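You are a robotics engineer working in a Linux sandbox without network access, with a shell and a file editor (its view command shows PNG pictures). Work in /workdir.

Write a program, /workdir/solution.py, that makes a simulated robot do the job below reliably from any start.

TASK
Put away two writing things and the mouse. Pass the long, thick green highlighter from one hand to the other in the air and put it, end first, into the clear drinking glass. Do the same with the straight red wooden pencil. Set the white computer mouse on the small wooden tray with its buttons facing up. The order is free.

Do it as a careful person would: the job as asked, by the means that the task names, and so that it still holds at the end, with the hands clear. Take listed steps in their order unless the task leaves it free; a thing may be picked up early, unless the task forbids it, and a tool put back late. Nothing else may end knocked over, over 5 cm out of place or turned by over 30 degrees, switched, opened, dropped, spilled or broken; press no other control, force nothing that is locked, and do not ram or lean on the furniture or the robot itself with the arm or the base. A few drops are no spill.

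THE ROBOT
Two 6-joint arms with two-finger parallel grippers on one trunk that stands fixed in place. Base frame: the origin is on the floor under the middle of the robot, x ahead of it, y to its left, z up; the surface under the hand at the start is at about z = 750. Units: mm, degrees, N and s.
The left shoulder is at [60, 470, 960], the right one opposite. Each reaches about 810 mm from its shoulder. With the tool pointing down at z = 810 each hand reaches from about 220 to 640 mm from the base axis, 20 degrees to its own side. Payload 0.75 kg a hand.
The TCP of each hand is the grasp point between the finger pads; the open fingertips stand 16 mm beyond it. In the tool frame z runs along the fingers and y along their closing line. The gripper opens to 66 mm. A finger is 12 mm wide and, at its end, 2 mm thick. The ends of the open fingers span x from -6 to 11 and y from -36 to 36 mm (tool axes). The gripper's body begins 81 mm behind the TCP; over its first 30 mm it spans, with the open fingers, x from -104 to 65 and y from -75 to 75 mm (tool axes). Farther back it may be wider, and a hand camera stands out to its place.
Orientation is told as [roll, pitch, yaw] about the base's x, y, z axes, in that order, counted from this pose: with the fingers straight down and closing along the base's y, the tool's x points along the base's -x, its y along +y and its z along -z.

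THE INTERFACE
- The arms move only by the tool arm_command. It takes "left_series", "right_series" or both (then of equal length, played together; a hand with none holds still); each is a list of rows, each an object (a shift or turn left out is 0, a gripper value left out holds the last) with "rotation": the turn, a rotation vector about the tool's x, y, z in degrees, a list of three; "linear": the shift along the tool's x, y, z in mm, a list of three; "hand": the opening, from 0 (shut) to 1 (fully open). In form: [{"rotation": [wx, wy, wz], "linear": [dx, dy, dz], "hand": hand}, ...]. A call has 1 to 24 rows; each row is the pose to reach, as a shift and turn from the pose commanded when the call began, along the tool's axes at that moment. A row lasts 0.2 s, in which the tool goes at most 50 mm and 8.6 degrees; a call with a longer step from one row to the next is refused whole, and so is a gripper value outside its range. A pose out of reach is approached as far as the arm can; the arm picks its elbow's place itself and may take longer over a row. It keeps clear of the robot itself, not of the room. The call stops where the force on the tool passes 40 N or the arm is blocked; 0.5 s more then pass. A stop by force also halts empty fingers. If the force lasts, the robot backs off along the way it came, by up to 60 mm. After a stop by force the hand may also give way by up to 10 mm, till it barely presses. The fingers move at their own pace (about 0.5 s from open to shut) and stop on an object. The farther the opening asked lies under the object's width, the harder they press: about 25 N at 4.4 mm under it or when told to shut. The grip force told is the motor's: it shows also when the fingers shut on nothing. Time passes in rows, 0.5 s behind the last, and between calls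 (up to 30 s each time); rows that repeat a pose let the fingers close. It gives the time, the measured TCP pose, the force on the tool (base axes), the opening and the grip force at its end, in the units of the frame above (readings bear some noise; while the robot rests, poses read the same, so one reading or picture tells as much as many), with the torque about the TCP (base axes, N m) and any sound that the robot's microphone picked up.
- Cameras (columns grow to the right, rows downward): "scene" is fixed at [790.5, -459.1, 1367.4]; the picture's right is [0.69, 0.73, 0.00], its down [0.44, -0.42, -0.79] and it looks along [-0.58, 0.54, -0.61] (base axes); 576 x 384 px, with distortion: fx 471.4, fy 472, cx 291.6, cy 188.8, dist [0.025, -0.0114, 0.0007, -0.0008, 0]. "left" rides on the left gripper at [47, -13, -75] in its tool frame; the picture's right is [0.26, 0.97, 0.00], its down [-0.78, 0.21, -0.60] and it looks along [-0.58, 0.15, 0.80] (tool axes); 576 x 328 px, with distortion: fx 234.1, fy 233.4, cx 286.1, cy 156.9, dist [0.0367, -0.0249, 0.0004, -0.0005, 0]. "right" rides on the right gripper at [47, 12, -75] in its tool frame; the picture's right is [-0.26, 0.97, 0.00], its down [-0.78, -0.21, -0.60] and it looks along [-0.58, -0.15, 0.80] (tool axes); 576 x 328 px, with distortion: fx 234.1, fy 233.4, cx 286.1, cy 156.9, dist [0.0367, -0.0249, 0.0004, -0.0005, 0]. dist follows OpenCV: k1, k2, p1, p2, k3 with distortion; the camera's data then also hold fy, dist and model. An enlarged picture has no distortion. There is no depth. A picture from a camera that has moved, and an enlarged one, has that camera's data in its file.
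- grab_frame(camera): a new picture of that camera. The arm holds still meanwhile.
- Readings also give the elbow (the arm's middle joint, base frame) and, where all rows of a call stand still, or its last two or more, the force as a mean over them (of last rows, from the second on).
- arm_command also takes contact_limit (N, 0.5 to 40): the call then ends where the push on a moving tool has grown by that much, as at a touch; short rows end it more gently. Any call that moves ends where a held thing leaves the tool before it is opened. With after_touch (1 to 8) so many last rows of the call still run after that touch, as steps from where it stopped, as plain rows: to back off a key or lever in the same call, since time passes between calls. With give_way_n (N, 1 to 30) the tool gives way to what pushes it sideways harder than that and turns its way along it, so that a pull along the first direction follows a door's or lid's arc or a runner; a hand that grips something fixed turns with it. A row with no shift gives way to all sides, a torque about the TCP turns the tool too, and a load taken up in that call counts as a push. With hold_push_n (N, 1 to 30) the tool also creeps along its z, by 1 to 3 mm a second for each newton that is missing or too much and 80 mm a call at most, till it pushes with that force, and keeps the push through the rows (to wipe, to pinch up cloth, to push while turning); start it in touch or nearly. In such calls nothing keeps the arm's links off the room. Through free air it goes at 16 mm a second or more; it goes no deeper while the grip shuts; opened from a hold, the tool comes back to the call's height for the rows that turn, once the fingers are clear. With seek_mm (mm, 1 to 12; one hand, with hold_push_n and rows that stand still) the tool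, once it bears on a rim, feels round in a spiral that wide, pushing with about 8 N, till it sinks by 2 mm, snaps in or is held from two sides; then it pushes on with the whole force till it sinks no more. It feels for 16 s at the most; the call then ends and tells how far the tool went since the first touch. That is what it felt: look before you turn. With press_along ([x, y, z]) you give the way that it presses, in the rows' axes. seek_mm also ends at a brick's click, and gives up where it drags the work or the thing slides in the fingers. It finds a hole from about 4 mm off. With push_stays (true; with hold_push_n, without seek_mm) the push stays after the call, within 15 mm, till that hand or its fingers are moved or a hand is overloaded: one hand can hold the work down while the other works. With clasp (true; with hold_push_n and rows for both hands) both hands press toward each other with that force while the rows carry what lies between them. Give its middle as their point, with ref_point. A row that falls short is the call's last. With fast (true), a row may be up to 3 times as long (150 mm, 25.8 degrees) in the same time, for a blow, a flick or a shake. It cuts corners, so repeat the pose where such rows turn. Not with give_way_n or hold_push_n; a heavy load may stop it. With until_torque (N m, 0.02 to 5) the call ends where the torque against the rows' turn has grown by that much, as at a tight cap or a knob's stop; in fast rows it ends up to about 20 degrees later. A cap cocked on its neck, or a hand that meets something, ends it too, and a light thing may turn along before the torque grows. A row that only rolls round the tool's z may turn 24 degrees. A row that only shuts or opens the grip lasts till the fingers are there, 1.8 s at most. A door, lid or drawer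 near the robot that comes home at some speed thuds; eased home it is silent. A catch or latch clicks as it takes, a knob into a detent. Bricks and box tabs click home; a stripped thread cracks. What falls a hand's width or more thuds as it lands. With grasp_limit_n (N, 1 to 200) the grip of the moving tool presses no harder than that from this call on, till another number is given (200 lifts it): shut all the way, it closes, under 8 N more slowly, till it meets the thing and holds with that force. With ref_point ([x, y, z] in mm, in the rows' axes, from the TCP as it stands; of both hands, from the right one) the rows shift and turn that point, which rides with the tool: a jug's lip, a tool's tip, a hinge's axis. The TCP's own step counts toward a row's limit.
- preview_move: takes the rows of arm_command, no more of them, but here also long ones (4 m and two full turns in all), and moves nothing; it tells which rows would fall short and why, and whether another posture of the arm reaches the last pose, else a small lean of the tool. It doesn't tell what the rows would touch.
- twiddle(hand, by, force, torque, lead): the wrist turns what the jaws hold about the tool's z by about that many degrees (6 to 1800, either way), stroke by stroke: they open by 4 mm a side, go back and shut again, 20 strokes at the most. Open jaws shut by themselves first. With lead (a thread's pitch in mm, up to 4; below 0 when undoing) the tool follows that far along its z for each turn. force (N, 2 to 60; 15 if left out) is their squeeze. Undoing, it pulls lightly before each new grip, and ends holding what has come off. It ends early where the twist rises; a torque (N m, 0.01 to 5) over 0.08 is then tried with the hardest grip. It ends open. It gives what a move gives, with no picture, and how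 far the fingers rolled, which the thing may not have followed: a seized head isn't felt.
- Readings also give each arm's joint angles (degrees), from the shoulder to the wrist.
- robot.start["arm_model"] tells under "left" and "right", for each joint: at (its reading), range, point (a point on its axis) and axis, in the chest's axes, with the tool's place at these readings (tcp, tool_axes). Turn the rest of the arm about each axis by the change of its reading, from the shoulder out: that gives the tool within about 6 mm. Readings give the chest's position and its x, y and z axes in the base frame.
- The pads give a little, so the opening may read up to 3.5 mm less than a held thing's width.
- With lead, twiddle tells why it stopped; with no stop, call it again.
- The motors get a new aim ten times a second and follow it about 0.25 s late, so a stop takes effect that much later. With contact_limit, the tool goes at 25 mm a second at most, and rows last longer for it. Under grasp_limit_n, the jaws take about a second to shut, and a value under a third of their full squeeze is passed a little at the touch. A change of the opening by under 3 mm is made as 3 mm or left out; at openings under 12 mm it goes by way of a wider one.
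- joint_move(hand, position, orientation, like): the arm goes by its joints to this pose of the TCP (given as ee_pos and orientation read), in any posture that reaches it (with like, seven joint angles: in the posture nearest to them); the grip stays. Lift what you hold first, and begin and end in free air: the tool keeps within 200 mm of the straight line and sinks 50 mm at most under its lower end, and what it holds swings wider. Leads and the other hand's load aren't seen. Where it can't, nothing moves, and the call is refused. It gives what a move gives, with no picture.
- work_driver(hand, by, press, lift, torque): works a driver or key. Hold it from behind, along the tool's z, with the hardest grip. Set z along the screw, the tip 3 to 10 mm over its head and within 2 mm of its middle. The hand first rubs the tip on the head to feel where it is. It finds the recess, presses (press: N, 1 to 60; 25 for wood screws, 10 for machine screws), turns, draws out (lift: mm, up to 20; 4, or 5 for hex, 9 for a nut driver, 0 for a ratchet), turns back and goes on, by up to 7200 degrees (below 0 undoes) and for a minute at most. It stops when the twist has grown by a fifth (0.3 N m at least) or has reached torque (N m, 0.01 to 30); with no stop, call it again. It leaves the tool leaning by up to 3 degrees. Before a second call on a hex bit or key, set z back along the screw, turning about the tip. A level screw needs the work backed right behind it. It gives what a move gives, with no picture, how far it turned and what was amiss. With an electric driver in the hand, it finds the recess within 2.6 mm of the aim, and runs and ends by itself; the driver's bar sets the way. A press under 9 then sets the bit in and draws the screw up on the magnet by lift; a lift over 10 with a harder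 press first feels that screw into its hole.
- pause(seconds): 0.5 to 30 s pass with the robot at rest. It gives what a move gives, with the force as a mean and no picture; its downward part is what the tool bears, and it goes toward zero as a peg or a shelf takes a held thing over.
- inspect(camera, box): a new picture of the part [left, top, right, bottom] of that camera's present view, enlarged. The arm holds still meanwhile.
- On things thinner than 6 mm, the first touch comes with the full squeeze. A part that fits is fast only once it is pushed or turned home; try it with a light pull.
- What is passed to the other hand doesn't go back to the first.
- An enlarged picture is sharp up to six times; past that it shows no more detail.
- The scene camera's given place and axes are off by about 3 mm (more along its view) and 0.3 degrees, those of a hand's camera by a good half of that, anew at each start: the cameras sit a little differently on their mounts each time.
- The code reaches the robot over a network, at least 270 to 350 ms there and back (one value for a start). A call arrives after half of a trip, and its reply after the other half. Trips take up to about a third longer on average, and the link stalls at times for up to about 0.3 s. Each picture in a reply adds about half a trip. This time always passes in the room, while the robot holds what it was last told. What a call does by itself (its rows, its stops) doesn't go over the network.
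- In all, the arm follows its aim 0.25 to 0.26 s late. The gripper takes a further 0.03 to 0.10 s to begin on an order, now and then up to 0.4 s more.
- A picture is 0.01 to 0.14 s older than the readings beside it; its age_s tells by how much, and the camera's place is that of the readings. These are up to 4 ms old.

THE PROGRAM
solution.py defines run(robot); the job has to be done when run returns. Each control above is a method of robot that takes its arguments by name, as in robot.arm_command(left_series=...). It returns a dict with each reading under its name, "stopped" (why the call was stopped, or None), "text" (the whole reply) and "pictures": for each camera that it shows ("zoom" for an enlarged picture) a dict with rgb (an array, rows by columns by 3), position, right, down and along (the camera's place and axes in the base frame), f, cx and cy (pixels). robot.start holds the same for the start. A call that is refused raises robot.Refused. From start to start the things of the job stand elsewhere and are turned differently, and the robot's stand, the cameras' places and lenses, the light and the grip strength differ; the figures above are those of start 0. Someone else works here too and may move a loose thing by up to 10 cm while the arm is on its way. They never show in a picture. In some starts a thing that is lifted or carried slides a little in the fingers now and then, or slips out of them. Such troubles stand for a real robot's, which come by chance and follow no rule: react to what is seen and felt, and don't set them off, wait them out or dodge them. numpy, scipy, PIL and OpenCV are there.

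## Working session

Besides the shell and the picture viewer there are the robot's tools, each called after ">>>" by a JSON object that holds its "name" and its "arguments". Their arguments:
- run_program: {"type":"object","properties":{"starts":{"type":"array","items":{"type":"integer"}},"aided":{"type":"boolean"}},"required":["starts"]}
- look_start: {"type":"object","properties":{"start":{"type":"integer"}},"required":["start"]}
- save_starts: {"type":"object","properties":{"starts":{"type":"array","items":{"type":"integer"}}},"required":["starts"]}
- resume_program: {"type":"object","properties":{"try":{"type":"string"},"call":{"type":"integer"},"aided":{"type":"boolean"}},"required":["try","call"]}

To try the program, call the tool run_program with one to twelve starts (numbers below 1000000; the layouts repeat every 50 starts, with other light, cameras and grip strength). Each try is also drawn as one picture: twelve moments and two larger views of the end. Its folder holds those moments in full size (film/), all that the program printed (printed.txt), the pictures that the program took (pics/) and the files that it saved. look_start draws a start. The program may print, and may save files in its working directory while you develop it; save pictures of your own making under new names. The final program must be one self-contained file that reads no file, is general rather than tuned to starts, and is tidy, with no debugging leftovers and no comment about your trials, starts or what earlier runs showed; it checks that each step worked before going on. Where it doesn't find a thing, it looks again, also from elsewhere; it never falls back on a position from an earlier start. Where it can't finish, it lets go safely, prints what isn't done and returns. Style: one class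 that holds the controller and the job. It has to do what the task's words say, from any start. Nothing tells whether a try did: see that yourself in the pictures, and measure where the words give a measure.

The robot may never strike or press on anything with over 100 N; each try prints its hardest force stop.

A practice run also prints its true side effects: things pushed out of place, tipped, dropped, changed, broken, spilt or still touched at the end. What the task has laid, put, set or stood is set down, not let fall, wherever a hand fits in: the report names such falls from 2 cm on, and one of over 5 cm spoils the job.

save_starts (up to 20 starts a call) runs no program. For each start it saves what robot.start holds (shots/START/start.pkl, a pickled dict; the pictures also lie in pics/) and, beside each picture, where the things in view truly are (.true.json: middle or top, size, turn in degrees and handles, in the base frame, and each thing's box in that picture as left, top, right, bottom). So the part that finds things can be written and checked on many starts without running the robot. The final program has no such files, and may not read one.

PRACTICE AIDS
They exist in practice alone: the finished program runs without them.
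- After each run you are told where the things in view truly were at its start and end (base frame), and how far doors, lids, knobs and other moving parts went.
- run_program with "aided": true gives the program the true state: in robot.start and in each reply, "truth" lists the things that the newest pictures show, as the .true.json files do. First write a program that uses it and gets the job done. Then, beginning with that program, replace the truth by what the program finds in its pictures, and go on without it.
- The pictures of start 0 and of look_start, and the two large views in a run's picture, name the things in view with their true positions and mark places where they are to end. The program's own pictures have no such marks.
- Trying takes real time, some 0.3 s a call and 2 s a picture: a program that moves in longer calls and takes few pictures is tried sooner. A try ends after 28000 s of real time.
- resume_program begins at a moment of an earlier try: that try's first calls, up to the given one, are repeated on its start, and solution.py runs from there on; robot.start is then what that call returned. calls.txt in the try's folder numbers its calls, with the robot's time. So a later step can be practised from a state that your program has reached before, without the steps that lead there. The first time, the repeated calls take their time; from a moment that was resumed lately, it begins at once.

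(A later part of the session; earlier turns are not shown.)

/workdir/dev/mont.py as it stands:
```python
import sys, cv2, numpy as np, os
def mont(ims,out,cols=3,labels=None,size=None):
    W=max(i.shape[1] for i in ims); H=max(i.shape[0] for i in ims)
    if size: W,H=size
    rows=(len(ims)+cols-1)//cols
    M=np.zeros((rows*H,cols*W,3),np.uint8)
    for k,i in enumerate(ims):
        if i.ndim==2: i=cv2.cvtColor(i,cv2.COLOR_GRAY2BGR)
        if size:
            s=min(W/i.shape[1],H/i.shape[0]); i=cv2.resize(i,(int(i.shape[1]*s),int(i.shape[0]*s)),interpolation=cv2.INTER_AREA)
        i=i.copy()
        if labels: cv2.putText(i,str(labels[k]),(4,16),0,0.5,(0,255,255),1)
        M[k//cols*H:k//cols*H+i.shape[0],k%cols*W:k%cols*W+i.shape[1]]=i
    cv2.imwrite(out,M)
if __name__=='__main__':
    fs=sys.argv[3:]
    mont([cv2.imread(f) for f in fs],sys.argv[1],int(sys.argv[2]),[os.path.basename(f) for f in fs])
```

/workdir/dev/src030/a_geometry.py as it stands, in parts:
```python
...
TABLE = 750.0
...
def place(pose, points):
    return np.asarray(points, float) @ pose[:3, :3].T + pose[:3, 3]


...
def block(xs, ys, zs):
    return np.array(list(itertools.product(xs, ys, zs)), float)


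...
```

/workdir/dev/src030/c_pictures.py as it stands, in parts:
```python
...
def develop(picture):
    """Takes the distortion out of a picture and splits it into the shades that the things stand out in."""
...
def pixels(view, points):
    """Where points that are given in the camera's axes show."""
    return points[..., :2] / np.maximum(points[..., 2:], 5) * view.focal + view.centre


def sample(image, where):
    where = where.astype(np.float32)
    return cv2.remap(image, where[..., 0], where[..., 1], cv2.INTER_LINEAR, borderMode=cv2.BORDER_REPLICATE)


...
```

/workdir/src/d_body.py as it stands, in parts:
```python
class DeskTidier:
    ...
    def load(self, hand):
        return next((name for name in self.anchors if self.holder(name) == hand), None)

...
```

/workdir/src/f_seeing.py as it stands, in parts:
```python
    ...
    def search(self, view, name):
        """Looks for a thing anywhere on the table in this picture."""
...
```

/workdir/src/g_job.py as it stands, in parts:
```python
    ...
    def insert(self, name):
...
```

View /workdir/runs/032_start351/film.png

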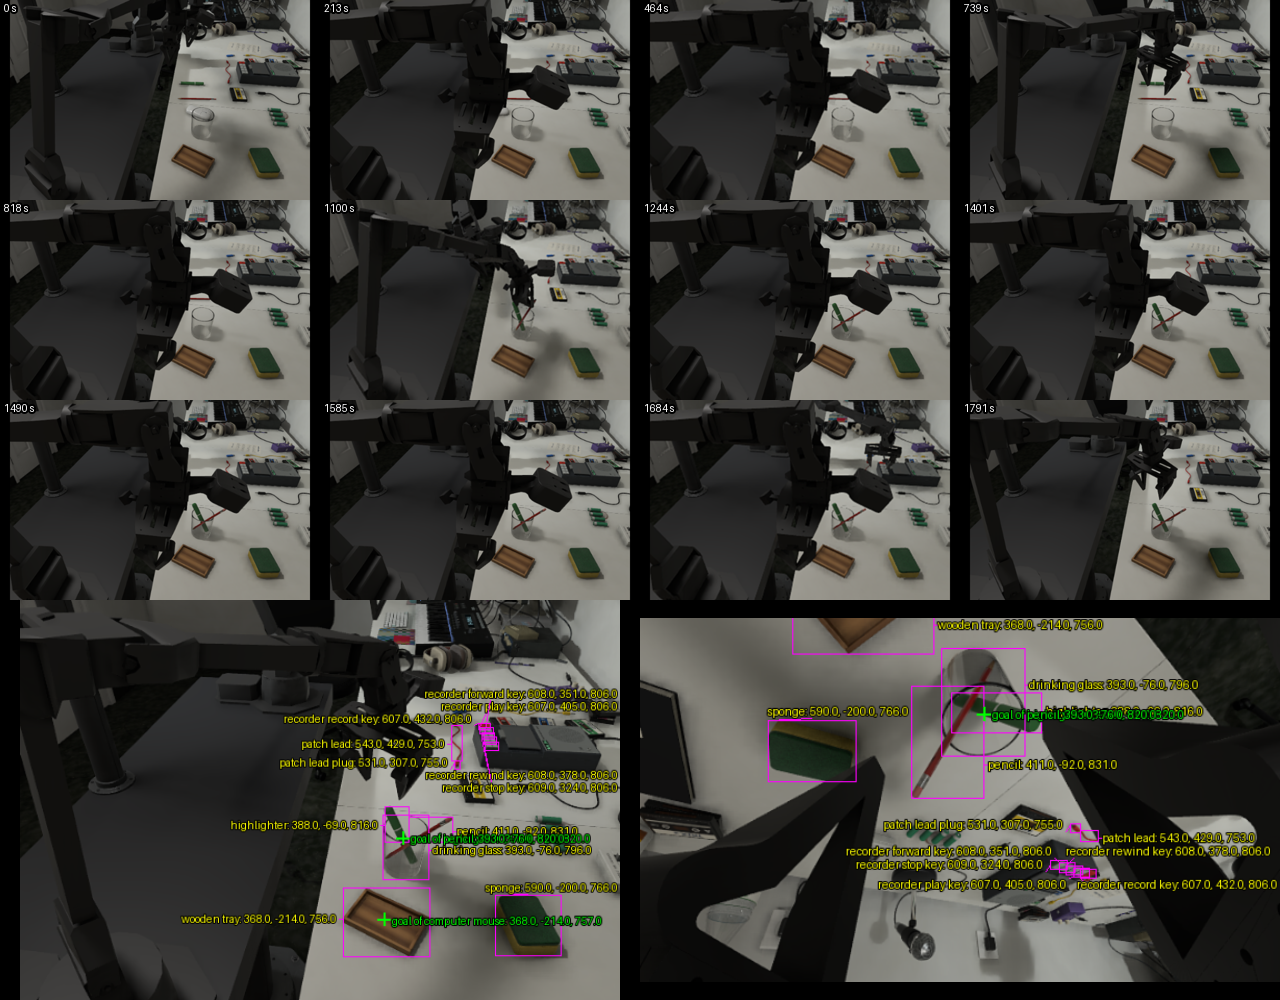

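```bash
cd /workdir; ls dev shots | head -90; cat > dev/carry.py <<'E'
import re,glob,pickle,sys,numpy as np
sys.path.insert(0,'.')
from scipy.spatial.transform import Rotation
np.set_printoptions(suppress=True,precision=0,linewidth=200)
DOWN=np.diag([-1.,1,-1])
for d in sorted(glob.glob('runs/02[6-9]_start*')+glob.glob('runs/03[2-9]_start*')):
    try: log=pickle.load(open(d+'/log.pkl','rb'))
    except Exception as e: continue
    L=open(d+'/dbg.txt').read().split('\n')
    for i,l in enumerate(L):
        m=re.search(r"^\[(\d+) .*DONE pick \['mouse', '(\w+)'",l)
        if not m: continue
        n0=int(m[1]); hand=m[2]; n1=int(re.search(r'\[(\d+)',[x for x in L[i+1:] if 'travel' in x][0])[1]); lost='has left' in ''.join(L[i+1:i+4])
        P=[]
        for n in range(n0+1,n1+1):
            k,kw,rep=log[n]
            if k!='arm_command' or hand+'_series' not in kw: continue
            prev=[x[2] for x in log[:n] if hand+'_ee_pos' in x[2]][-1]
            R=Rotation.from_euler('xyz',prev[hand+'_orientation'],degrees=True).as_matrix()@DOWN
            P+=[np.array(prev[hand+'_ee_pos'])+R@np.array(r.get('linear',[0,0,0])) for r in kw[hand+'_series']]
        if not P: continue
        P=np.array(P)
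        print(d[5:],hand,'rows',len(P),'from',P[0],'to',P[-1],'maxz %.0f minx %.0f'%(P[:,2].max(),P[:,0].min()),('LOST at',np.array(log[n1][2][hand+'_ee_pos'])) if lost else '')
E
python3 dev/carry.py
```

```text
dev:
_src.py
a.png
b.png
b1.py
b2.py
base.py
c.py
cal.pkl
calsnap.py
caltest.py
caltest2.py
cand.py
cand2.py
collect007.py
cs.py
drop_mouse.py
drop_mouse2.py
drop_pen.py
edge.py
err0.pkl
err4.pkl
fing.py
fr2.py
fric.py
g1.py
k1.py
k2.py
k3.py
kin.py
lagdata.py
lib.py
m0.png
m18.png
m9.png
mcases.py
mexp.py
mont.py
moved.py
mshow.py
mtest.py
off.py
ortho.py
p1.py
p2.py
p3.py
probe.py
replay.py
s.py
shape.py
slips.py
snap.py
sol_017.py
src013
src019
src022
src027
src030
statesnap.py
sub.py
summ.py
swing.py
swing_test.py
t.py
t1.py
t2.py
t3.py
t4.py
t5.py
t6.py
t7.py
tail.py
tr.py
tr2.py
tr3.py
tr4.py
vis.py
votes.py
white.py

shots:
0
1
10
11
115
12
13
14
15
026_start115 right rows 25 from [316. -48. 803.] to [ 398. -288.  799.] maxz 803 minx 316 
026_start116 right rows 44 from [280. -76. 797.] to [ 389. -228.  799.] maxz 799 minx 279 
026_start116 right rows 40 from [ 378. -212.  810.] to [ 380. -228.  815.] maxz 841 minx 363 ('LOST at', array([ 366., -211.,  839.]))
026_start116 right rows 28 from [ 312. -226.  802.] to [ 391. -225.  802.] maxz 803 minx 311 
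026_start126 right rows 32 from [ 382. -134.  800.] to [ 414. -280.  800.] maxz 801 minx 381 
026_start126 right rows 8 from [ 415. -289.  804.] to [ 414. -276.  787.] maxz 804 minx 412 
026_start154 right rows 15 from [308.  15. 804.] to [ 336. -171.  796.] maxz 804 minx 308 
026_start157 right rows 18 from [424. -78. 801.] to [ 413. -243.  795.] maxz 801 minx 413 
026_start157 right rows 7 from [ 408. -235.  811.] to [ 405. -234.  799.] maxz 811 minx 405 
026_start168 right rows 24 from [ 306. -164.  793.] to [ 370. -279.  798.] maxz 798 minx 291 
026_start168 right rows 8 from [ 378. -279.  804.] to [ 359. -284.  786.] maxz 804 minx 359 
026_start171 right rows 18 from [291. -16. 799.] to [ 461. -209.  783.] maxz 799 minx 290 
026_start171 right rows 10 from [ 455. -207.  808.] to [ 460. -204.  796.] maxz 808 minx 455 
026_start216 right rows 15 from [278. -66. 798.] to [ 392. -225.  796.] maxz 798 minx 278 
027_start115 right rows 25 from [316. -48. 801.] to [ 396. -289.  801.] maxz 801 minx 316 
027_start115 right rows 7 from [ 412. -279.  805.] to [ 393. -286.  787.] maxz 805 minx 393 
027_start154 right rows 15 from [304.  12. 801.] to [ 334. -171.  794.] maxz 801 minx 304 
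027_start154 right rows 10 from [ 340. -149.  805.] to [ 326. -163.  789.] maxz 805 minx 326 
027_start170 right rows 25 from [358.   6. 798.] to [ 399. -276.  794.] maxz 798 minx 327 
027_start171 right rows 18 from [290. -15. 799.] to [ 461. -207.  782.] maxz 799 minx 290 
027_start171 right rows 10 from [ 456. -206.  808.] to [ 459. -203.  796.] maxz 808 minx 455 
027_start203 right rows 24 from [366. -72. 803.] to [ 422. -244.  802.] maxz 803 minx 365 
027_start203 right rows 10 from [ 441. -235.  809.] to [ 412. -243.  797.] maxz 809 minx 412 
027_start210 right rows 20 from [434. -31. 795.] to [ 456. -236.  796.] maxz 796 minx 434 ('LOST at', array([ 449., -157.,  802.]))
027_start210 right rows 15 from [ 447. -131.  800.] to [ 454. -243.  798.] maxz 800 minx 445 
027_start210 right rows 37 from [ 403. -271.  810.] to [ 465. -243.  808.] maxz 836 minx 403 
027_start216 right rows 15 from [276. -65. 797.] to [ 392. -223.  795.] maxz 797 minx 276 
027_start216 right rows 46 from [ 387. -220.  808.] to [ 392. -228.  797.] maxz 808 minx 383 
027_start224 right rows 36 from [266. -64. 803.] to [ 274. -227.  800.] maxz 803 minx 266 
027_start224 right rows 8 from [ 257. -222.  808.] to [ 262. -229.  793.] maxz 808 minx 254 
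028_start111 right rows 32 from [368.   3. 802.] to [ 322. -242.  800.] maxz 802 minx 322 
028_start115 right rows 25 from [316. -51. 802.] to [ 397. -290.  800.] maxz 802 minx 316 
028_start154 right rows 15 from [303.  12. 801.] to [ 333. -171.  795.] maxz 801 minx 303 ('LOST at', array([ 329., -138.,  802.]))
028_start154 right rows 13 from [322. -71. 808.] to [ 328. -169.  795.] maxz 808 minx 322 
028_start157 right rows 18 from [426. -79. 802.] to [ 414. -243.  795.] maxz 802 minx 414 
028_start170 right rows 25 from [359.   5. 794.] to [ 396. -275.  797.] maxz 797 minx 327 
028_start171 right rows 18 from [291. -16. 797.] to [ 462. -208.  781.] maxz 797 minx 291 
028_start177 left rows 30 from [372.  77. 790.] to [351.  -1. 799.] maxz 800 minx 351 
028_start177 right rows 11 from [356.   6. 799.] to [ 379. -118.  791.] maxz 799 minx 356 
028_start203 right rows 22 from [366. -72. 804.] to [ 421. -243.  802.] maxz 804 minx 366 
028_start210 right rows 26 from [439. -37. 797.] to [ 457. -237.  800.] maxz 800 minx 438 
028_start210 right rows 5 from [ 458. -242.  811.] to [ 454. -242.  799.] maxz 811 minx 454 
028_start216 right rows 15 from [275. -66. 797.] to [ 392. -224.  795.] maxz 797 minx 275 
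028_start224 right rows 17 from [266. -78. 803.] to [ 263. -228.  796.] maxz 803 minx 263 
028_start228 right rows 13 from [353. -73. 797.] to [ 306. -226.  792.] maxz 797 minx 306 
029_start170 right rows 25 from [359.   8. 796.] to [ 404. -274.  796.] maxz 796 minx 330 
029_start171 right rows 18 from [291. -16. 800.] to [ 462. -208.  783.] maxz 800 minx 291 
029_start210 right rows 26 from [438. -39. 800.] to [ 460. -239.  800.] maxz 800 minx 437 
029_start300 right rows 34 from [314.  27. 803.] to [ 393. -162.  802.] maxz 804 minx 314 
029_start301 left rows 11 from [379.  39. 800.] to [287.  33. 797.] maxz 800 minx 287 
029_start301 right rows 30 from [290.  27. 798.] to [ 367. -213.  791.] maxz 910 minx 282 
029_start302 left rows 46 from [462.  83. 798.] to [332.   0. 801.] maxz 801 minx 332 
029_start302 right rows 36 from [331.  -2. 799.] to [ 349. -194.  796.] maxz 799 minx 331 
029_start305 right rows 26 from [354. -22. 799.] to [ 440. -273.  799.] maxz 799 minx 354 
029_start306 right rows 46 from [367.  -9. 801.] to [ 433. -125.  801.] maxz 802 minx 367 
029_start308 right rows 38 from [369. -53. 799.] to [ 306. -223.  796.] maxz 799 minx 306 
029_start309 right rows 18 from [523. -90. 804.] to [ 398. -242.  793.] maxz 804 minx 398 
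029_start312 right rows 17 from [375. -34. 800.] to [ 329. -233.  793.] maxz 800 minx 329 
029_start313 left rows 13 from [339. 114. 793.] to [306.  33. 782.] maxz 793 minx 306 
029_start313 right rows 17 from [317.  20. 803.] to [ 340. -139.  795.] maxz 803 minx 317 
032_start351 left rows 11 from [381.  38. 800.] to [285.  37. 797.] maxz 800 minx 285 ('LOST at', array([290.,  33., 805.]))
032_start351 right rows 40 from [284.  33. 799.] to [ 339. -176.  888.] maxz 917 minx 277 ('LOST at', array([303., -63., 908.]))
032_start353 right rows 22 from [366. -73. 803.] to [ 422. -243.  802.] maxz 803 minx 366 
032_start354 right rows 15 from [303.  13. 802.] to [ 334. -171.  795.] maxz 802 minx 303 
032_start357 right rows 18 from [426. -78. 802.] to [ 414. -243.  795.] maxz 802 minx 414 
032_start360 right rows 26 from [438. -38. 800.] to [ 458. -239.  802.] maxz 802 minx 437 
032_start361 right rows 29 from [369.   1. 801.] to [ 322. -241.  800.] maxz 802 minx 322 
032_start365 right rows 28 from [318. -46. 804.] to [ 402. -298.  801.] maxz 804 minx 318 
032_start366 right rows 15 from [277. -66. 796.] to [ 391. -225.  794.] maxz 796 minx 276 
032_start370 right rows 25 from [361.   9. 800.] to [ 399. -273.  801.] maxz 801 minx 327 
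032_start374 right rows 36 from [264. -67. 801.] to [ 270. -226.  800.] maxz 802 minx 264 
032_start378 right rows 13 from [351. -76. 799.] to [ 304. -228.  794.] maxz 799 minx 304 
032_start379 right rows 26 from [363.  28. 803.] to [ 438. -214.  800.] maxz 803 minx 363 
```

```bash
cd /workdir; grep -n "attach pencil" runs/032_start353/dbg.txt; awk '/DONE hand_over \[.pencil/{f=1} f{print}' runs/032_start353/dbg.txt | cut -c1-200 | head -52; cat dev/caltest.py | head -40; cat dev/statesnap.py
```

```text
171:[167 320s]   attach pencil left [-22.4   0.   12.4] [1.0, 0.0, -0.01]
199:[189 355s]   attach pencil right [45.5 -0.  49.7] [0.71, -0.0, 0.7]
[195 368s] DONE hand_over ['pencil'] cpu 3
[197 376s] travel right [ 539.5  -86.9 1033.8] miss [ 0.4 -2.4 -3.1] [-0.1  0.5 -0.4] q [ 23  37  56  56  66 -81] w 5.6 F [-23.9, -9.8, -5.4] cpu 0.1
[198 377s] grip left 66.0 -> 66.0 0.1
[200 384s] travel left [537.1  57.5 917.6] miss [-1.1  0.  -0.5] [0.3 0.2 0.2] q [ 33  40  64  31  47 -47] w 66.0 F [-19.8, 12.8, -0.7] cpu 0.1
[203 384s]   see left sur 3 glas 0.82[-0.3 -0.6 -0.6] high 0.99[-0.2 -0.2 -0.8] mous 0.91[-0.6 -0.2 -1. ] penc 1.00[-0.9 -0.9  0.6] tray 1.00[-0.5 -0.  -0.6]
[203 384s]      held penc [47.2 -0.2 48.8] ang 44.1 
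[203 384s]   see scene sur 0 glas 1.00[-0.1 -0.2  0. ] high 0.54 REJ
[203 384s]   see right sur 0 penc 1.00[ 0.1  0.  -0.2]
[203 384s]      held penc [47.4 -0.2 48.5] ang 44.9 
[205 390s] slide right [ 539.   -81.9 1014.8] miss [0.6 2.1 0.3] [ 0.4 -0.1 -0.3] q [ 24  37  59  57  63 -83] w 5.6 F [26.3, 10.0, 1.1] cpu 0.0
[208 390s]   see left sur 1 glas 0.82[-0.  -0.1 -0.1] high 0.97[-0.  -0.  -0.1] mous 0.94[-0.1 -0.  -0.1] penc 1.00[ 0.4  0.1 -0. ] tray 1.00[-0.1  0.1  0. ]
[208 390s]      held penc [47.5 -0.2 48.9] ang 45.4 
[208 390s]   see scene sur 0 glas 1.00[ 0.1 -0.   0. ] high 0.55 REJ
[208 390s]   see right sur 0 penc 1.00[-0.5  0.1  0.1]
[208 390s]      held penc [46.9 -0.1 49.1] ang 46.2 
[210 398s] slide right [538.8 -66.  928.4] miss [ 0.3 -1.8 -1.7] [-0.2  0.4  0.1] q [ 26  43  64  60  56 -91] w 5.6 F [-2.0, -0.1, -7.9] cpu 0.0
[213 398s]   see left sur 1 glas 0.67[-0.  -0.1 -0. ] high 0.99[-0.  -0.1 -0.1] mous 0.98[-0.1 -0.2 -0.2] penc 0.99[ 0.1 -0.  -1.3] tray 1.00[-0.1 -0.1 -0. ]
[213 398s]      held penc [45.7  0.  49.2] ang 46.0 
[213 398s]   see scene sur 0 glas 1.00[0.1 0.1 0. ]
[213 398s]   see right sur 2 glas 0.56 REJ penc 1.00[-0.1 -0.1  0.2]
[213 398s]      held penc [45.6 -0.1 49.4] ang 45.6 
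[214 402s] slide right [538.7 -65.5 915.5] miss [ 1.1 -1.4 -1.9] [0.1 0.1 0.2] q [ 26  44  65  62  54 -94] w 5.6 F [5.3, 1.7, 5.8] cpu 0.0
[215 404s] grip right 24 -> 23.6 0.0
[216 407s] slide right [ 539.3 -111.6  942.6] miss [-1.  -1.1 -1.3] [-0.1  0.4 -0.2] q [ 21  38  71  61  58 -96] w 23.6 F [20.6, 8.2, -3.8] cpu 0.0
[217 407s]   see left sur 1 glas 0.76[ 0.  0. -0.] high 0.75[-0.   0.2 -0. ] mous 0.93[-0.   0.1 -0. ] tray 1.00[-0.   0.2  0. ]
[217 407s]   adopt pencil left True HOME [582.7 -43.9 835.2] sup 0.00 (array([546.4, -61.9, 831.2]), [0.11, 0.58, -0.8])
[217 407s] DONE check_home ['pencil', 'left'] cpu 1
[217 407s] DONE insert ['pencil'] cpu 4
[219 415s] travel left [ 300.   470.1 1079.9] miss [0.6 0.7 1.2] [-0.1 -0.2 -0.3] q [ -1 -23 109   3  92   3] w 66.0 F [4.8, -1.1, -6.7] cpu 0.1
[221 423s] travel right [ 299.8 -469.9 1079.9] miss [-1.3  0.1 -1.1] [0.3 0.2 0. ] q [ -1 -23 109   3  91  -2] w 23.6 F [11.0, 0.7, 4.3] cpu 0.1
[222 423s]   see scene sur 4 glas 0.98[0.4 0.2 0. ] penc 0.69[ 0.4 -1.9 -0.3]
[222 423s]   adopt highlighter scene True HOME [568.6 -43.8 818.8] sup 0.00 (array([550.9, -58.6, 815.9]), [0.18, 0.48, -0.86])
[222 423s] DONE check_home ['highlighter', 'scene'] cpu 2
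[223 423s]   see scene sur 1 tray 1.00[0.7 1.2 0. ]
[223 423s]   adopt mouse scene True HOME [ 417.4 -247.7  759. ] sup 0.00 (array([ 417.9, -249.2,  759.7]), [0.95, 0.3, 0.0])
[223 423s] DONE check_home ['mouse', 'scene'] cpu 0
[224 423s]   see scene sur 0 glas 1.00[0.  0.1 0. ] high 0.82[ 0.1 -0.1  0.1]
[224 423s]   adopt pencil scene False HOME [583.1 -43.7 835.2] sup 0.00 
[225 423s]   see scene sur 0 glas 1.00[0. 0. 0.] high 0.82[ 0.  -0.   0.1]
[225 423s]   adopt pencil scene False HOME [583.1 -43.6 835.2] sup 0.00 
[227 436s] travel right [ 500.  -110.   986.5] miss [ 0.  -0.2 -1.5] [-0.2  0.2  0. ] q [38 36 51  3 78 -4] w 23.6 F [-19.1, -16.0, -8.1] cpu 0.1
[228 436s]   see right sur 1 glas 0.92[ 0.8 -0.2  0.4] high 0.28 REJ
[228 436s]   adopt pencil right False HOME [582.8 -44.1 835.2] sup 0.00 
[229 441s] travel right [ 510.3 -164.3  986.5] miss [-0.5 -0.5 -0.8] [-0.2  0.2  0.2] q [ 30  33  57  12  79 -48] w 23.6 F [22.4, 14.0, 3.1] cpu 0.0
[230 441s]   see right sur 1 glas 0.72[ 0.3 -1.  -0.1] high 0.10 REJ
[230 441s]   adopt pencil right False HOME [583.5 -44.6 835.2] sup 0.00 
[231 447s] travel right [434.8 -97.8 986.5] miss [-0.4 -0.   0.1] [-0.1 -0.1  0.2] q [47 28 65 -6 75 41] w 23.6 F [14.2, 15.6, 2.8] cpu 0.0
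[232 447s]   see right sur 2 high 0.29 REJ mous 1.00[0.  0.5 1.7] tray 1.00[-1.   0.   0.2]
[232 447s]   adopt pencil right False HOME [583.5 -44.5 835.2] sup 0.00 
[232 447s]   !! check_home ['pencil', 'scene'] the pencil is not seen at the glass
[233 447s]   see scene sur 0 glas 1.00[-0.5  0.9  0. ] high 0.78[ 0. -0.  0.]
[233 447s] DONE find ['glass'] cpu 0
import os; os.environ['OMP_NUM_THREADS']='1'; os.environ['OPENBLAS_NUM_THREADS']='1'
import sys,glob,json,pickle,copy,time,numpy as np
from PIL import Image
from multiprocessing import Pool
exec(''.join(open(f).read() for f in sorted(glob.glob('/workdir/src/[a-g]_*.py'))))
cv2.setNumThreads(1)
np.set_printoptions(suppress=True, precision=1, linewidth=220)
def load_pic(f):
    p=json.load(open(f[:-4]+'.json')); p['rgb']=np.array(Image.open(f).convert('RGB')); return p
def make(c,seed):
    job=DeskTidier.__new__(DeskTidier); vars(job).update(copy.deepcopy(c['state'])); job.reading=c['reading']; job.rng=np.random.default_rng(seed); return job
def view_of(c):
    v=develop(load_pic(c['file'])); v.camera=c['hand']; return v
def first(a):
    f,k=a; cs=pickle.load(open(f,'rb'))[k:k+6]; c=cs[0]; v=view_of(c); out=[]
    for seed in range(5):
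        job=make(c,seed); t=time.process_time(); fit=job.match(v,[*job.anchors,c['hand']])
        out.append((round(fit.score),sum(x>GOOD_SUPPORT for n,x in fit.support.items() if n not in HANDS),len(fit.support)-1))
    return os.path.basename(f)[:-4],c['hand'],out,[len([n for n in c['result'] if n not in HANDS]) for c in cs],cs[-1]['after'][job.slots[c['hand'],'joints']],round(time.process_time()-t,2)
if __name__=='__main__':
    fs=sorted(glob.glob('/workdir/cases/cal/*.pkl'))
    with Pool(2) as p: r=p.map(first,[(f,k) for f in fs for k in (0,6)])
    for x in r:
        s=[o[0] for o in x[2]]
        if max(s)-min(s)>12 or min(o[1] for o in x[2])<2 or sum(x[3])<10: print(*x)
    J=np.array([x[4] for x in r]); print(J.std(0),np.abs(J).max(0),len(r))
"""statesnap.py RUNDIR CALL OUT: replays a run with its own solution up to a call; pickles the state and the last pictures"""
src=open('/workdir/dev/calsnap.py').read().split("R=Fake(d)")[0]
exec(src)
R=Fake(d); N=int(sys.argv[2]); pics=[]; _p=DeskTidier.picture
def picture(job,camera,box=None):
    v=_p(job,camera,box); pics.append((camera,R.file))
    if R.n>=N:
        pickle.dump(dict(pics=pics[-4:],state=copy.deepcopy({k:v for k,v in vars(job).items() if k in('arms','mean','cov','anchors','slots','done','takers','inland')}),reading={k:v for k,v in job.reading.items() if 'grip' in k}),open('/workdir/cases/'+sys.argv[3],'wb')); raise End('saved')
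    return v
DeskTidier.picture=picture
try: run(R)
except End as e: print(e,R.n)
```

```bash
cd /workdir; ls runs/032_start353/pics | sed -n '60,90p' | tr '\n' ' '; python3 dev/mont.py dev/a.png 3 runs/032_start353/fit_{217,222,224,228,230,232}.jpg
```

```text
071_right.png 078_right.json 078_right.png 084_right.json 084_right.png 088_right.json 088_right.png 089_zoom.json 089_zoom.png 092_right.json 092_right.png 093_zoom.json 093_zoom.png 098_right.json 098_right.png 099_zoom.json 099_zoom.png 100_zoom.json 100_zoom.png 104_left.json 104_left.png 111_left.json 111_left.png 117_left.json 117_left.png 123_left.json 123_left.png 126_left.json 126_left.png 127_zoom.json 127_zoom.png 
```

View /workdir/dev/a.png

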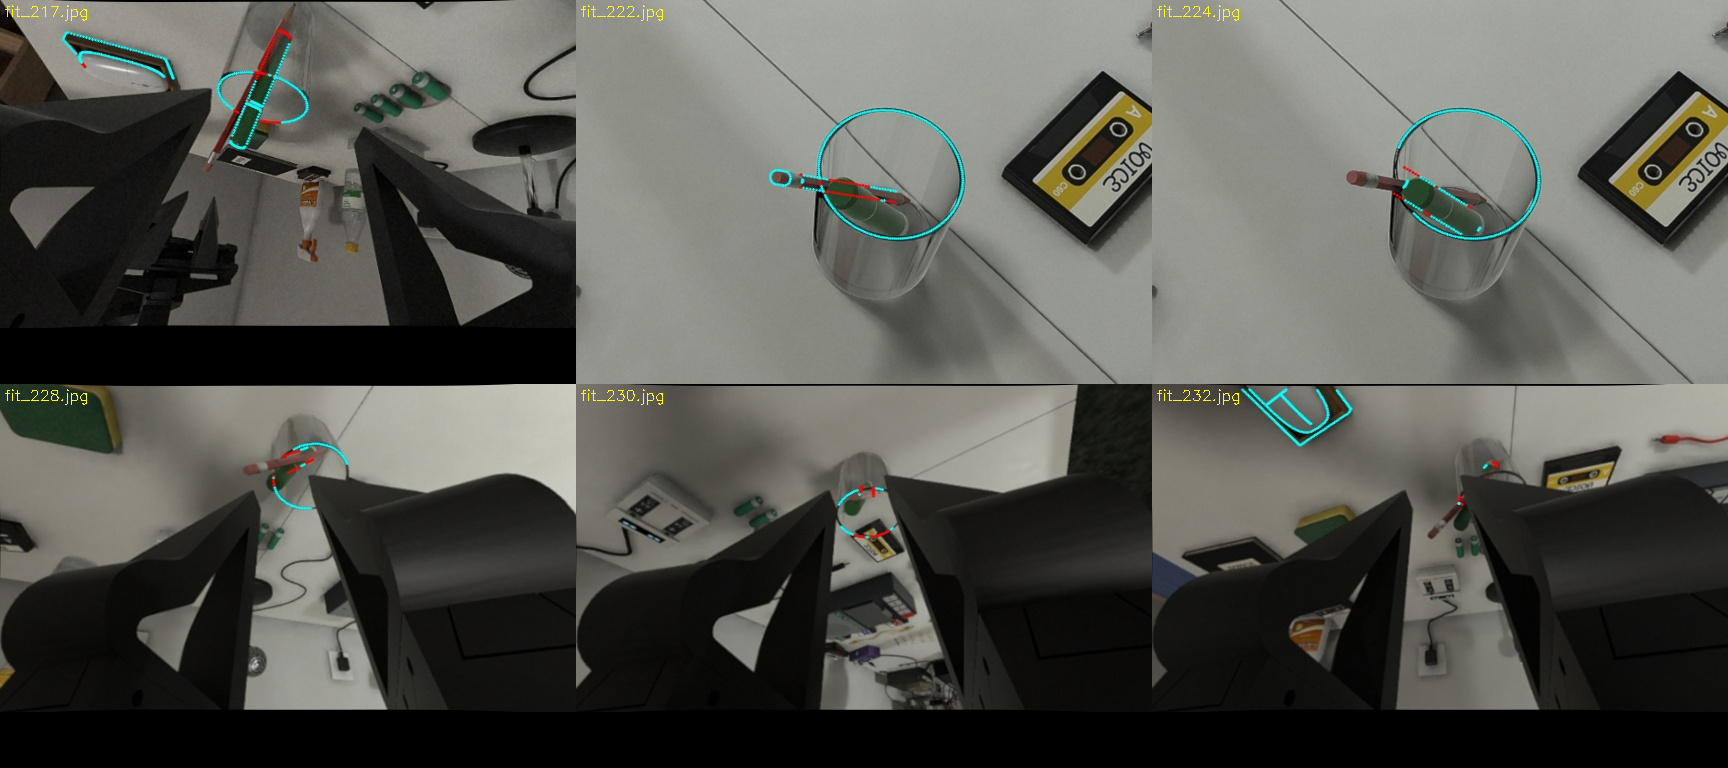

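```bash
cd /workdir; grep -n "adopt mouse .* True\|DONE find \[.mouse\|travel.*F\|!! " runs/032_start351/dbg.txt | grep -v "travel\|recover" | cut -c1-190 | head -50; python3 dev/mont.py dev/a.png 2 runs/032_start351/fit_{190,191}.jpg
```

```text
83:[83 138s]   adopt mouse scene True  [388.  32. 750.] sup 0.88 (array([391.8,  34. , 750. ]), [0.93, -0.37, -0.0])
84:[83 138s] DONE find ['mouse'] cpu 1
93:[88 138s] DONE find ['mouse'] cpu 0
110:[106 186s]   !! send ['left'] the mouse has left the left hand
112:[106 186s]   !! set_aside ['mouse'] the mouse has left the left hand
113:[106 186s]   !! put_mouse [] the mouse has left the left hand
141:[136 220s] DONE find ['mouse'] cpu 4
158:[160 270s]   !! send ['right'] the mouse has left the right hand
160:[160 270s]   !! put_mouse [] the mouse has left the right hand
191:[190 305s]   adopt mouse right True  [572. 452. 750.] sup 0.06 (array([573.2, 455.4, 750. ]), [-0.38, -0.93, 0.0])
193:[191 305s] DONE find ['mouse'] cpu 6
194:[191 305s]   !! plan_grasp ['mouse'] the mouse can't be grasped where it lies
195:[191 305s]   !! put_mouse [] the mouse can't be grasped where it lies
288:[230 370s]   adopt mouse left True  [ 624. -254.  750.] sup 0.42 (array([ 626.3, -260.1,  750. ]), [0.23, -0.97, 0.0])
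300:[240 398s]   adopt mouse right True  [342. 100. 758.] sup 0.67 (array([337.8,  99.5, 757.5]), [-1.0, -0.05, 0.05])
307:[247 415s] DONE find ['mouse'] cpu 20
308:[247 415s]   !! plan_grasp ['mouse'] the mouse can't be grasped where it lies
309:[247 415s]   !! put_mouse [] the mouse can't be grasped where it lies
400:[287 487s]   adopt mouse left True  [730. -18. 750.] sup 0.45 (array([727.8, -17.9, 750. ]), [0.96, -0.28, -0.0])
439:[302 526s]   adopt mouse right True  [558. 302. 750.] sup 0.62 (array([560.2, 309. , 750. ]), [0.22, 0.97, -0.0])
442:[305 534s] DONE find ['mouse'] cpu 21
448:[313 555s]   !! verify [] the mouse is not where it was expected
449:[313 555s]   !! pick ['mouse', 'left'] the mouse is not where it was expected
450:[313 555s]   !! put_mouse [] the mouse is not where it was expected
559:[360 642s] DONE find ['mouse'] cpu 15
565:[367 658s]   !! verify [] the mouse is not where it was expected
566:[367 658s]   !! pick ['mouse', 'left'] the mouse is not where it was expected
567:[367 658s]   !! put_mouse [] the mouse is not where it was expected
604:[397 698s] DONE find ['mouse'] cpu 6
610:[404 714s]   !! verify [] the mouse is not where it was expected
611:[404 714s]   !! pick ['mouse', 'left'] the mouse is not where it was expected
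612:[404 714s]   !! put_mouse [] the mouse is not where it was expected
655:[453 783s]   !! send ['left'] the highlighter has left the left hand
656:[453 783s]   !! pick ['highlighter', 'left'] the highlighter has left the left hand
954:[682 1191s]   adopt mouse left True  [ 626. -308.  750.] sup 0.46 (array([ 635.3, -308.7,  750. ]), [1.0, 0.08, 0.0])
973:[695 1227s] DONE find ['mouse'] cpu 17
974:[695 1227s]   !! plan_grasp ['mouse'] the mouse can't be grasped where it lies
975:[695 1227s]   !! put_mouse [] the mouse can't be grasped where it lies
1072:[737 1297s] DONE find ['mouse'] cpu 13
1073:[737 1297s]   !! plan_grasp ['mouse'] the mouse can't be grasped where it lies
1074:[737 1297s]   !! put_mouse [] the mouse can't be grasped where it lies
1075:[737 1297s]   !! slide ['right'] the right hand can't get there in a straight line
1160:[775 1356s]   adopt mouse left True  [ 622. -308.  750.] sup 0.58 (array([ 631.6, -308.7,  750. ]), [1.0, 0.03, 0.0])
1168:[785 1384s] DONE find ['mouse'] cpu 14
1169:[785 1384s]   !! plan_grasp ['mouse'] the mouse can't be grasped where it lies
1170:[785 1384s]   !! put_mouse [] the mouse can't be grasped where it lies
1212:[813 1417s]   adopt mouse left True  [ 544. -260.  750.] sup 0.45 (array([ 556.5, -277.9,  750. ]), [-0.59, 0.81, -0.0])
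1280:[835 1480s] DONE find ['mouse'] cpu 17
1281:[835 1480s]   !! plan_grasp ['mouse'] the mouse can't be grasped where it lies
1282:[835 1480s]   !! put_mouse [] the mouse can't be grasped where it lies
```

View /workdir/dev/a.png

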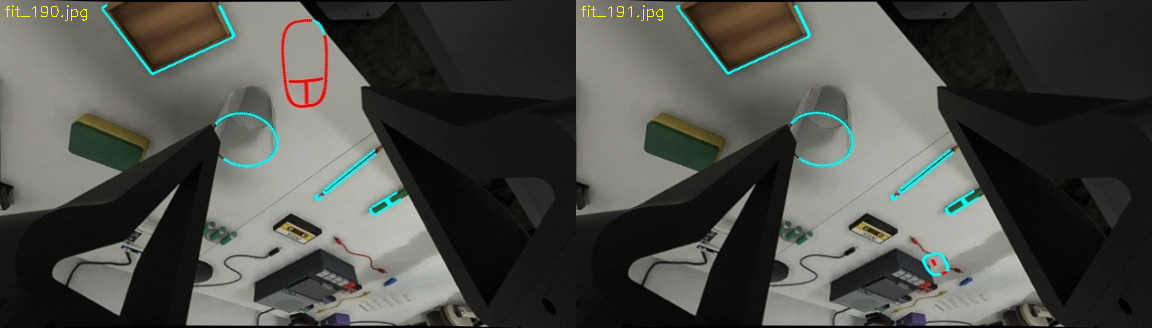

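```bash
cd /workdir; ls shots | wc -l; ls shots/1 shots/1/pics; cat > dev/tedge.py <<'E'
exec(open('dev/caltest.py').read().split("def make")[0])
for d in sorted(glob.glob('shots/*'),key=lambda d:int(d[6:])):
    st=pickle.load(open(d+'/start.pkl','rb')); v=develop(st['pictures']['scene'])
    T=json.load(open(glob.glob(d+'/pics/*scene.true.json')[0])); T=T if isinstance(T,list) else T.get('things',T)
    P={t['name']:t.get('centre') or t.get('middle') for t in T}
    xs=np.arange(120,420,4); ys=np.arange(-350,351,20)
    w=pixels(v,place(inv(v.pose),block(xs,ys,[TABLE])).reshape(len(xs),len(ys),3))
    light=sample(v.shades['light'],w); prof=np.percentile(light,70,axis=1)
    j=np.argmax(prof[3:]-prof[:-3]); e=xs[j]+6
    names=['highlighter','pencil','drinking glass','computer mouse','wooden tray']
    X=[P[n][0] for n in names if n in P]
    print(d,'edge',e,'step %.2f %.2f'%(prof[j],prof[j+3]),'mean-edge %.0f min %.0f max %.0f'%(np.mean(X)-e,min(X)-e,max(X)-e),{n[:6]:round(P[n][0]-e) for n in ('sponge','cassette','recorder stop key') if n in P})
E
python3 dev/tedge.py
```

```text
90
shots/1:
pics
start.pkl

shots/1/pics:
000_left.json
000_left.png
000_left.true.json
000_right.json
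000_right.png
000_right.true.json
000_scene.json
000_scene.png
000_scene.true.json
shots/0 edge 246 step 0.44 2.55 mean-edge 159 min 67 max 242 {'casset': 319, 'record': 359}
shots/1 edge 242 step 0.48 2.44 mean-edge 132 min 104 max 151 {'sponge': 348, 'casset': 323, 'record': 363}
shots/2 edge 250 step 0.65 2.63 mean-edge 155 min 81 max 248 {'sponge': 340, 'casset': 315, 'record': 355}
shots/3 edge 302 step 0.22 2.73 mean-edge 163 min 67 max 264 {'sponge': 338, 'casset': 313, 'record': 353}
shots/4 edge 246 step 0.36 2.56 mean-edge 157 min 53 max 266 {'sponge': 344, 'casset': 319}
shots/5 edge 246 step 0.33 2.70 mean-edge 165 min 65 max 260 {'sponge': 344, 'casset': 319, 'record': 359}
shots/6 edge 306 step 0.32 2.60 mean-edge 135 min 61 max 225 {}
shots/7 edge 294 step 0.42 2.69 mean-edge 159 min 97 max 258 {'casset': 321, 'record': 361}
shots/8 edge 250 step 0.38 2.47 mean-edge 150 min 51 max 243 {'sponge': 340, 'casset': 315, 'record': 355}
shots/9 edge 298 step 0.42 2.59 mean-edge 184 min 98 max 237 {'casset': 317, 'record': 357}
shots/10 edge 294 step 0.31 2.38 mean-edge 174 min 61 max 275 {'casset': 321, 'record': 361}
shots/11 edge 254 step 0.38 2.68 mean-edge 129 min 37 max 232 {'casset': 311, 'record': 351}
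shots/12 edge 254 step 0.29 2.52 mean-edge 137 min 74 max 226 {'sponge': 336, 'casset': 311, 'record': 351}
shots/13 edge 254 step 0.32 2.42 mean-edge 141 min 85 max 229 {'record': 351}
shots/14 edge 254 step 0.42 2.45 mean-edge 165 min 96 max 235 {'sponge': 336, 'casset': 311, 'record': 351}
shots/15 edge 254 step 0.40 2.57 mean-edge 141 min 56 max 239 {'casset': 311, 'record': 351}
shots/16 edge 254 step 0.44 2.51 mean-edge 123 min 28 max 206 {'casset': 311, 'record': 351}
shots/17 edge 246 step 0.32 2.58 mean-edge 146 min 39 max 229 {'casset': 319, 'record': 359}
shots/18 edge 242 step 0.34 2.57 mean-edge 131 min 67 max 229 {'casset': 323, 'record': 363}
shots/19 edge 302 step 0.33 2.53 mean-edge 129 min 79 max 229 {'sponge': 338}
shots/20 edge 250 step 0.37 2.53 mean-edge 140 min 27 max 221 {'casset': 315, 'record': 355}
shots/21 edge 246 step 0.34 2.54 mean-edge 140 min 45 max 240 {'sponge': 344, 'casset': 319, 'record': 359}
shots/22 edge 298 step 0.40 2.69 mean-edge 155 min 95 max 263 {'casset': 317, 'record': 357}
shots/23 edge 294 step 0.35 2.52 mean-edge 179 min 89 max 274 {'casset': 321, 'record': 361}
shots/24 edge 206 step 0.73 1.72 mean-edge 115 min 43 max 245 {'sponge': 334, 'casset': 309, 'record': 349}
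shots/25 edge 250 step 0.62 2.49 mean-edge 154 min 85 max 236 {'sponge': 340, 'casset': 315}
shots/26 edge 294 step 0.32 2.52 mean-edge 145 min 83 max 221 {'sponge': 346, 'casset': 321, 'record': 361}
shots/27 edge 306 step 0.43 2.54 mean-edge 122 min 67 max 220 {'casset': 309, 'record': 349}
shots/28 edge 250 step 0.36 2.66 mean-edge 126 min 50 max 236 {'sponge': 340, 'casset': 315, 'record': 355}
shots/29 edge 298 step 0.57 2.72 mean-edge 150 min 58 max 237 {'sponge': 342}
shots/115 edge 250 step 0.29 2.47 mean-edge 145 min 60 max 243 {'sponge': 340, 'casset': 315, 'record': 355}
shots/150 edge 246 step 0.49 2.62 mean-edge 159 min 67 max 242 {'casset': 319, 'record': 359}
shots/151 edge 250 step 0.41 2.53 mean-edge 124 min 96 max 143 {'casset': 315, 'record': 355}
shots/152 edge 246 step 1.16 2.41 mean-edge 159 min 85 max 252 {'casset': 319}
shots/153 edge 302 step 0.38 2.63 mean-edge 163 min 67 max 264 {'casset': 313, 'record': 353}
shots/154 edge 250 step 0.22 2.47 mean-edge 153 min 49 max 262 {'casset': 315}
shots/155 edge 246 step 0.31 2.56 mean-edge 165 min 65 max 260 {'sponge': 344, 'casset': 319, 'record': 359}
shots/156 edge 302 step 0.35 2.53 mean-edge 139 min 65 max 229 {'casset': 313, 'record': 353}
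shots/157 edge 294 step 0.35 2.65 mean-edge 159 min 97 max 258 {}
shots/158 edge 246 step 0.33 2.45 mean-edge 154 min 55 max 247 {'sponge': 344, 'casset': 319, 'record': 359}
shots/159 edge 294 step 0.50 2.50 mean-edge 188 min 102 max 241 {'sponge': 346}
shots/160 edge 302 step 0.41 2.61 mean-edge 166 min 53 max 267 {'casset': 313, 'record': 353}
shots/161 edge 242 step 0.30 2.60 mean-edge 141 min 49 max 244 {'casset': 323, 'record': 363}
shots/162 edge 254 step 0.26 2.51 mean-edge 137 min 74 max 226 {'casset': 311, 'record': 351}
shots/163 edge 250 step 0.36 2.47 mean-edge 145 min 89 max 233 {'sponge': 340, 'casset': 315, 'record': 355}
shots/164 edge 258 step 0.28 2.42 mean-edge 161 min 92 max 231 {'sponge': 332, 'casset': 307, 'record': 347}
shots/165 edge 250 step 0.38 2.52 mean-edge 145 min 60 max 243 {'casset': 315, 'record': 355}
shots/166 edge 246 step 0.45 2.48 mean-edge 131 min 36 max 214 {'casset': 319, 'record': 359}
shots/167 edge 246 step 0.17 2.58 mean-edge 146 min 39 max 229 {'sponge': 344}
shots/168 edge 246 step 0.29 2.54 mean-edge 127 min 63 max 225 {'sponge': 344, 'casset': 319}
shots/169 edge 298 step 0.42 2.60 mean-edge 133 min 83 max 233 {'casset': 317, 'record': 357}
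shots/170 edge 250 step 0.46 2.56 mean-edge 140 min 27 max 221 {'casset': 315, 'record': 355}
shots/171 edge 254 step 0.30 2.62 mean-edge 132 min 37 max 232 {'sponge': 336, 'casset': 311, 'record': 351}
shots/172 edge 298 step 0.35 2.60 mean-edge 155 min 95 max 263 {'sponge': 342}
shots/173 edge 298 step 0.46 2.59 mean-edge 175 min 85 max 270 {'sponge': 342}
shots/174 edge 198 step 0.52 1.51 mean-edge 123 min 51 max 253 {'casset': 317, 'record': 357}
shots/175 edge 254 step 0.36 2.77 mean-edge 150 min 81 max 232 {'casset': 311, 'record': 351}
shots/176 edge 298 step 0.26 2.47 mean-edge 141 min 79 max 217 {'sponge': 342, 'casset': 317, 'record': 357}
shots/177 edge 298 step 0.29 2.36 mean-edge 130 min 75 max 228 {'sponge': 342}
shots/178 edge 250 step 0.40 2.88 mean-edge 126 min 50 max 236 {'casset': 315, 'record': 355}
shots/179 edge 298 step 0.61 2.73 mean-edge 150 min 58 max 237 {'sponge': 342}
shots/200 edge 250 step 0.37 2.61 mean-edge 155 min 63 max 238 {'sponge': 340, 'casset': 315, 'record': 355}
shots/201 edge 250 step 0.71 2.65 mean-edge 124 min 96 max 143 {'sponge': 340, 'casset': 315, 'record': 355}
shots/202 edge 242 step 0.37 2.59 mean-edge 163 min 89 max 256 {'sponge': 348, 'casset': 323, 'record': 363}
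shots/203 edge 298 step 0.42 2.73 mean-edge 167 min 71 max 268 {'casset': 317, 'record': 357}
shots/204 edge 246 step 0.59 2.57 mean-edge 157 min 53 max 266 {'casset': 319}
shots/205 edge 254 step 0.31 2.55 mean-edge 157 min 57 max 252 {}
shots/206 edge 298 step 0.33 2.63 mean-edge 143 min 69 max 233 {}
shots/207 edge 302 step 0.43 2.83 mean-edge 151 min 89 max 250 {'casset': 313, 'record': 353}
shots/208 edge 250 step 0.35 2.36 mean-edge 150 min 51 max 243 {'casset': 315, 'record': 355}
shots/209 edge 302 step 0.20 2.87 mean-edge 180 min 94 max 233 {'sponge': 338, 'casset': 313, 'record': 353}
shots/210 edge 294 step 0.21 2.64 mean-edge 174 min 61 max 275 {'sponge': 346, 'casset': 321, 'record': 361}
shots/211 edge 246 step 0.28 2.70 mean-edge 137 min 45 max 240 {'sponge': 344, 'casset': 319, 'record': 359}
shots/212 edge 246 step 0.43 2.59 mean-edge 145 min 82 max 234 {'sponge': 344, 'casset': 319}
shots/213 edge 250 step 0.30 2.57 mean-edge 145 min 89 max 233 {'sponge': 340, 'casset': 315, 'record': 355}
shots/214 edge 250 step 0.54 2.64 mean-edge 169 min 100 max 239 {}
shots/215 edge 250 step 0.47 2.56 mean-edge 145 min 60 max 243 {'casset': 315, 'record': 355}
shots/216 edge 258 step 0.26 2.39 mean-edge 119 min 24 max 202 {'casset': 307, 'record': 347}
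shots/217 edge 246 step 0.35 2.51 mean-edge 146 min 39 max 229 {'casset': 319, 'record': 359}
shots/218 edge 246 step 0.73 2.18 mean-edge 127 min 63 max 225 {'casset': 319, 'record': 359}
shots/219 edge 306 step 0.29 2.76 mean-edge 125 min 75 max 225 {}
shots/220 edge 242 step 0.73 2.18 mean-edge 148 min 35 max 229 {'casset': 323, 'record': 363}
shots/221 edge 246 step 0.24 2.54 mean-edge 140 min 45 max 240 {'casset': 319, 'record': 359}
shots/222 edge 302 step 0.39 2.65 mean-edge 151 min 91 max 259 {}
shots/223 edge 302 step 0.28 2.45 mean-edge 171 min 81 max 266 {'casset': 313, 'record': 353}
shots/224 edge 202 step 0.63 1.88 mean-edge 119 min 47 max 249 {'sponge': 338, 'casset': 313, 'record': 353}
shots/225 edge 254 step 0.31 2.52 mean-edge 150 min 81 max 232 {'sponge': 336, 'casset': 311, 'record': 351}
shots/226 edge 298 step 0.32 2.44 mean-edge 141 min 79 max 217 {'sponge': 342}
shots/227 edge 298 step 0.29 2.49 mean-edge 130 min 75 max 228 {'casset': 317, 'record': 357}
shots/228 edge 246 step 0.44 2.48 mean-edge 130 min 54 max 240 {'sponge': 344, 'casset': 319}
```

```bash
cd /workdir; grep "adopt .* True" runs/032_start351/dbg.txt | head -5 | cut -c1-200; python3 - <<'E'
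import json,glob
T=json.load(open('/workdir/shots/1/pics/000_scene.true.json')); print(type(T)); T=T if isinstance(T,list) else T
print(str(T)[:1500])
E
```

```text
[20 4s]   adopt tray scene True  [ 372. -216.  750.] sup 0.97 (array([ 371.6, -214.2,  750. ]), [-0.91, 0.42, 0.0])
[77 134s]   adopt highlighter right True  [358.  262.  758.5] sup 0.98 (array([354.2, 262. , 758.5]), [1.0, 0.08, -0.0])
[81 138s]   adopt pencil scene True  [378. 136. 754.] sup 1.00 (array([382.8, 136.2, 754. ]), [-0.99, -0.11, -0.0])
[83 138s]   adopt mouse scene True  [388.  32. 750.] sup 0.88 (array([391.8,  34. , 750. ]), [0.93, -0.37, -0.0])
[86 138s]   adopt glass scene True  [396. -80. 750.] sup 0.85 (array([397.9, -80.3, 750. ]), [1.0, 0.01, 0.0])
<class 'dict'>
{'time_s': 0.0, 'things': [{'name': 'highlighter', 'centre': [346.0, 266.0, 758.0], 'size': [122.0, 17.0, 17.0], 'yaw': 4.0, 'tilt': 0, 'foot_top_z': [750.0, 767.0], 'box': [373, 164, 413, 190]}, {'name': 'drinking glass', 'centre': [393.0, -76.0, 796.0], 'size': [80.0, 78.0, 92.0], 'yaw': 66.0, 'tilt': 0, 'foot_top_z': [750.0, 842.0], 'box': [294, 215, 329, 266]}, {'name': 'pencil', 'centre': [377.0, 142.0, 754.0], 'size': [172.0, 8.0, 8.0], 'yaw': -174.0, 'tilt': 0, 'foot_top_z': [750.0, 758.0], 'box': [342, 190, 398, 224]}, {'name': 'computer mouse', 'centre': [386.0, 39.0, 761.0], 'size': [58.0, 112.0, 21.0], 'yaw': -112.0, 'tilt': 0, 'foot_top_z': [750.0, 771.0], 'box': [328, 209, 355, 242]}, {'name': 'wooden tray', 'centre': [368.0, -214.0, 756.0], 'size': [120.0, 80.0, 12.0], 'yaw': 155.0, 'tilt': 0, 'foot_top_z': [750.0, 762.0], 'box': [235, 252, 282, 304]}, {'name': 'menu mouse button', 'centre': [411.0, 14.0, 761.0], 'handles': [[412.0, 15.0, 768.0]], 'moves': 'slides', 'axis': [0.0, 0.0, -1.0], 'now': -0.0, 'shut_open':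 [0.0, 1.0], 'box': [335, 227, 353, 244]}, {'name': 'main mouse button', 'centre': [421.0, 39.0, 761.0], 'handles': [[421.0, 38.0, 768.0]], 'moves': 'slides', 'axis': [0.0, 0.0, -1.0], 'now': -0.0, 'shut_open': [0.0, 1.0], 'box': [346, 226, 360, 244]}, {'name': 'sponge', 'centre': [590.0, -200.0, 766.0], 'corners': [[627.0, -239.0, 753.0], [612.0, -151.0, 753.0], [553.0, -161.0, 753.0], [568.0, -249.0, 767.0]], 'top_z': 782.0, 'box': [305, 312, 356, 
```

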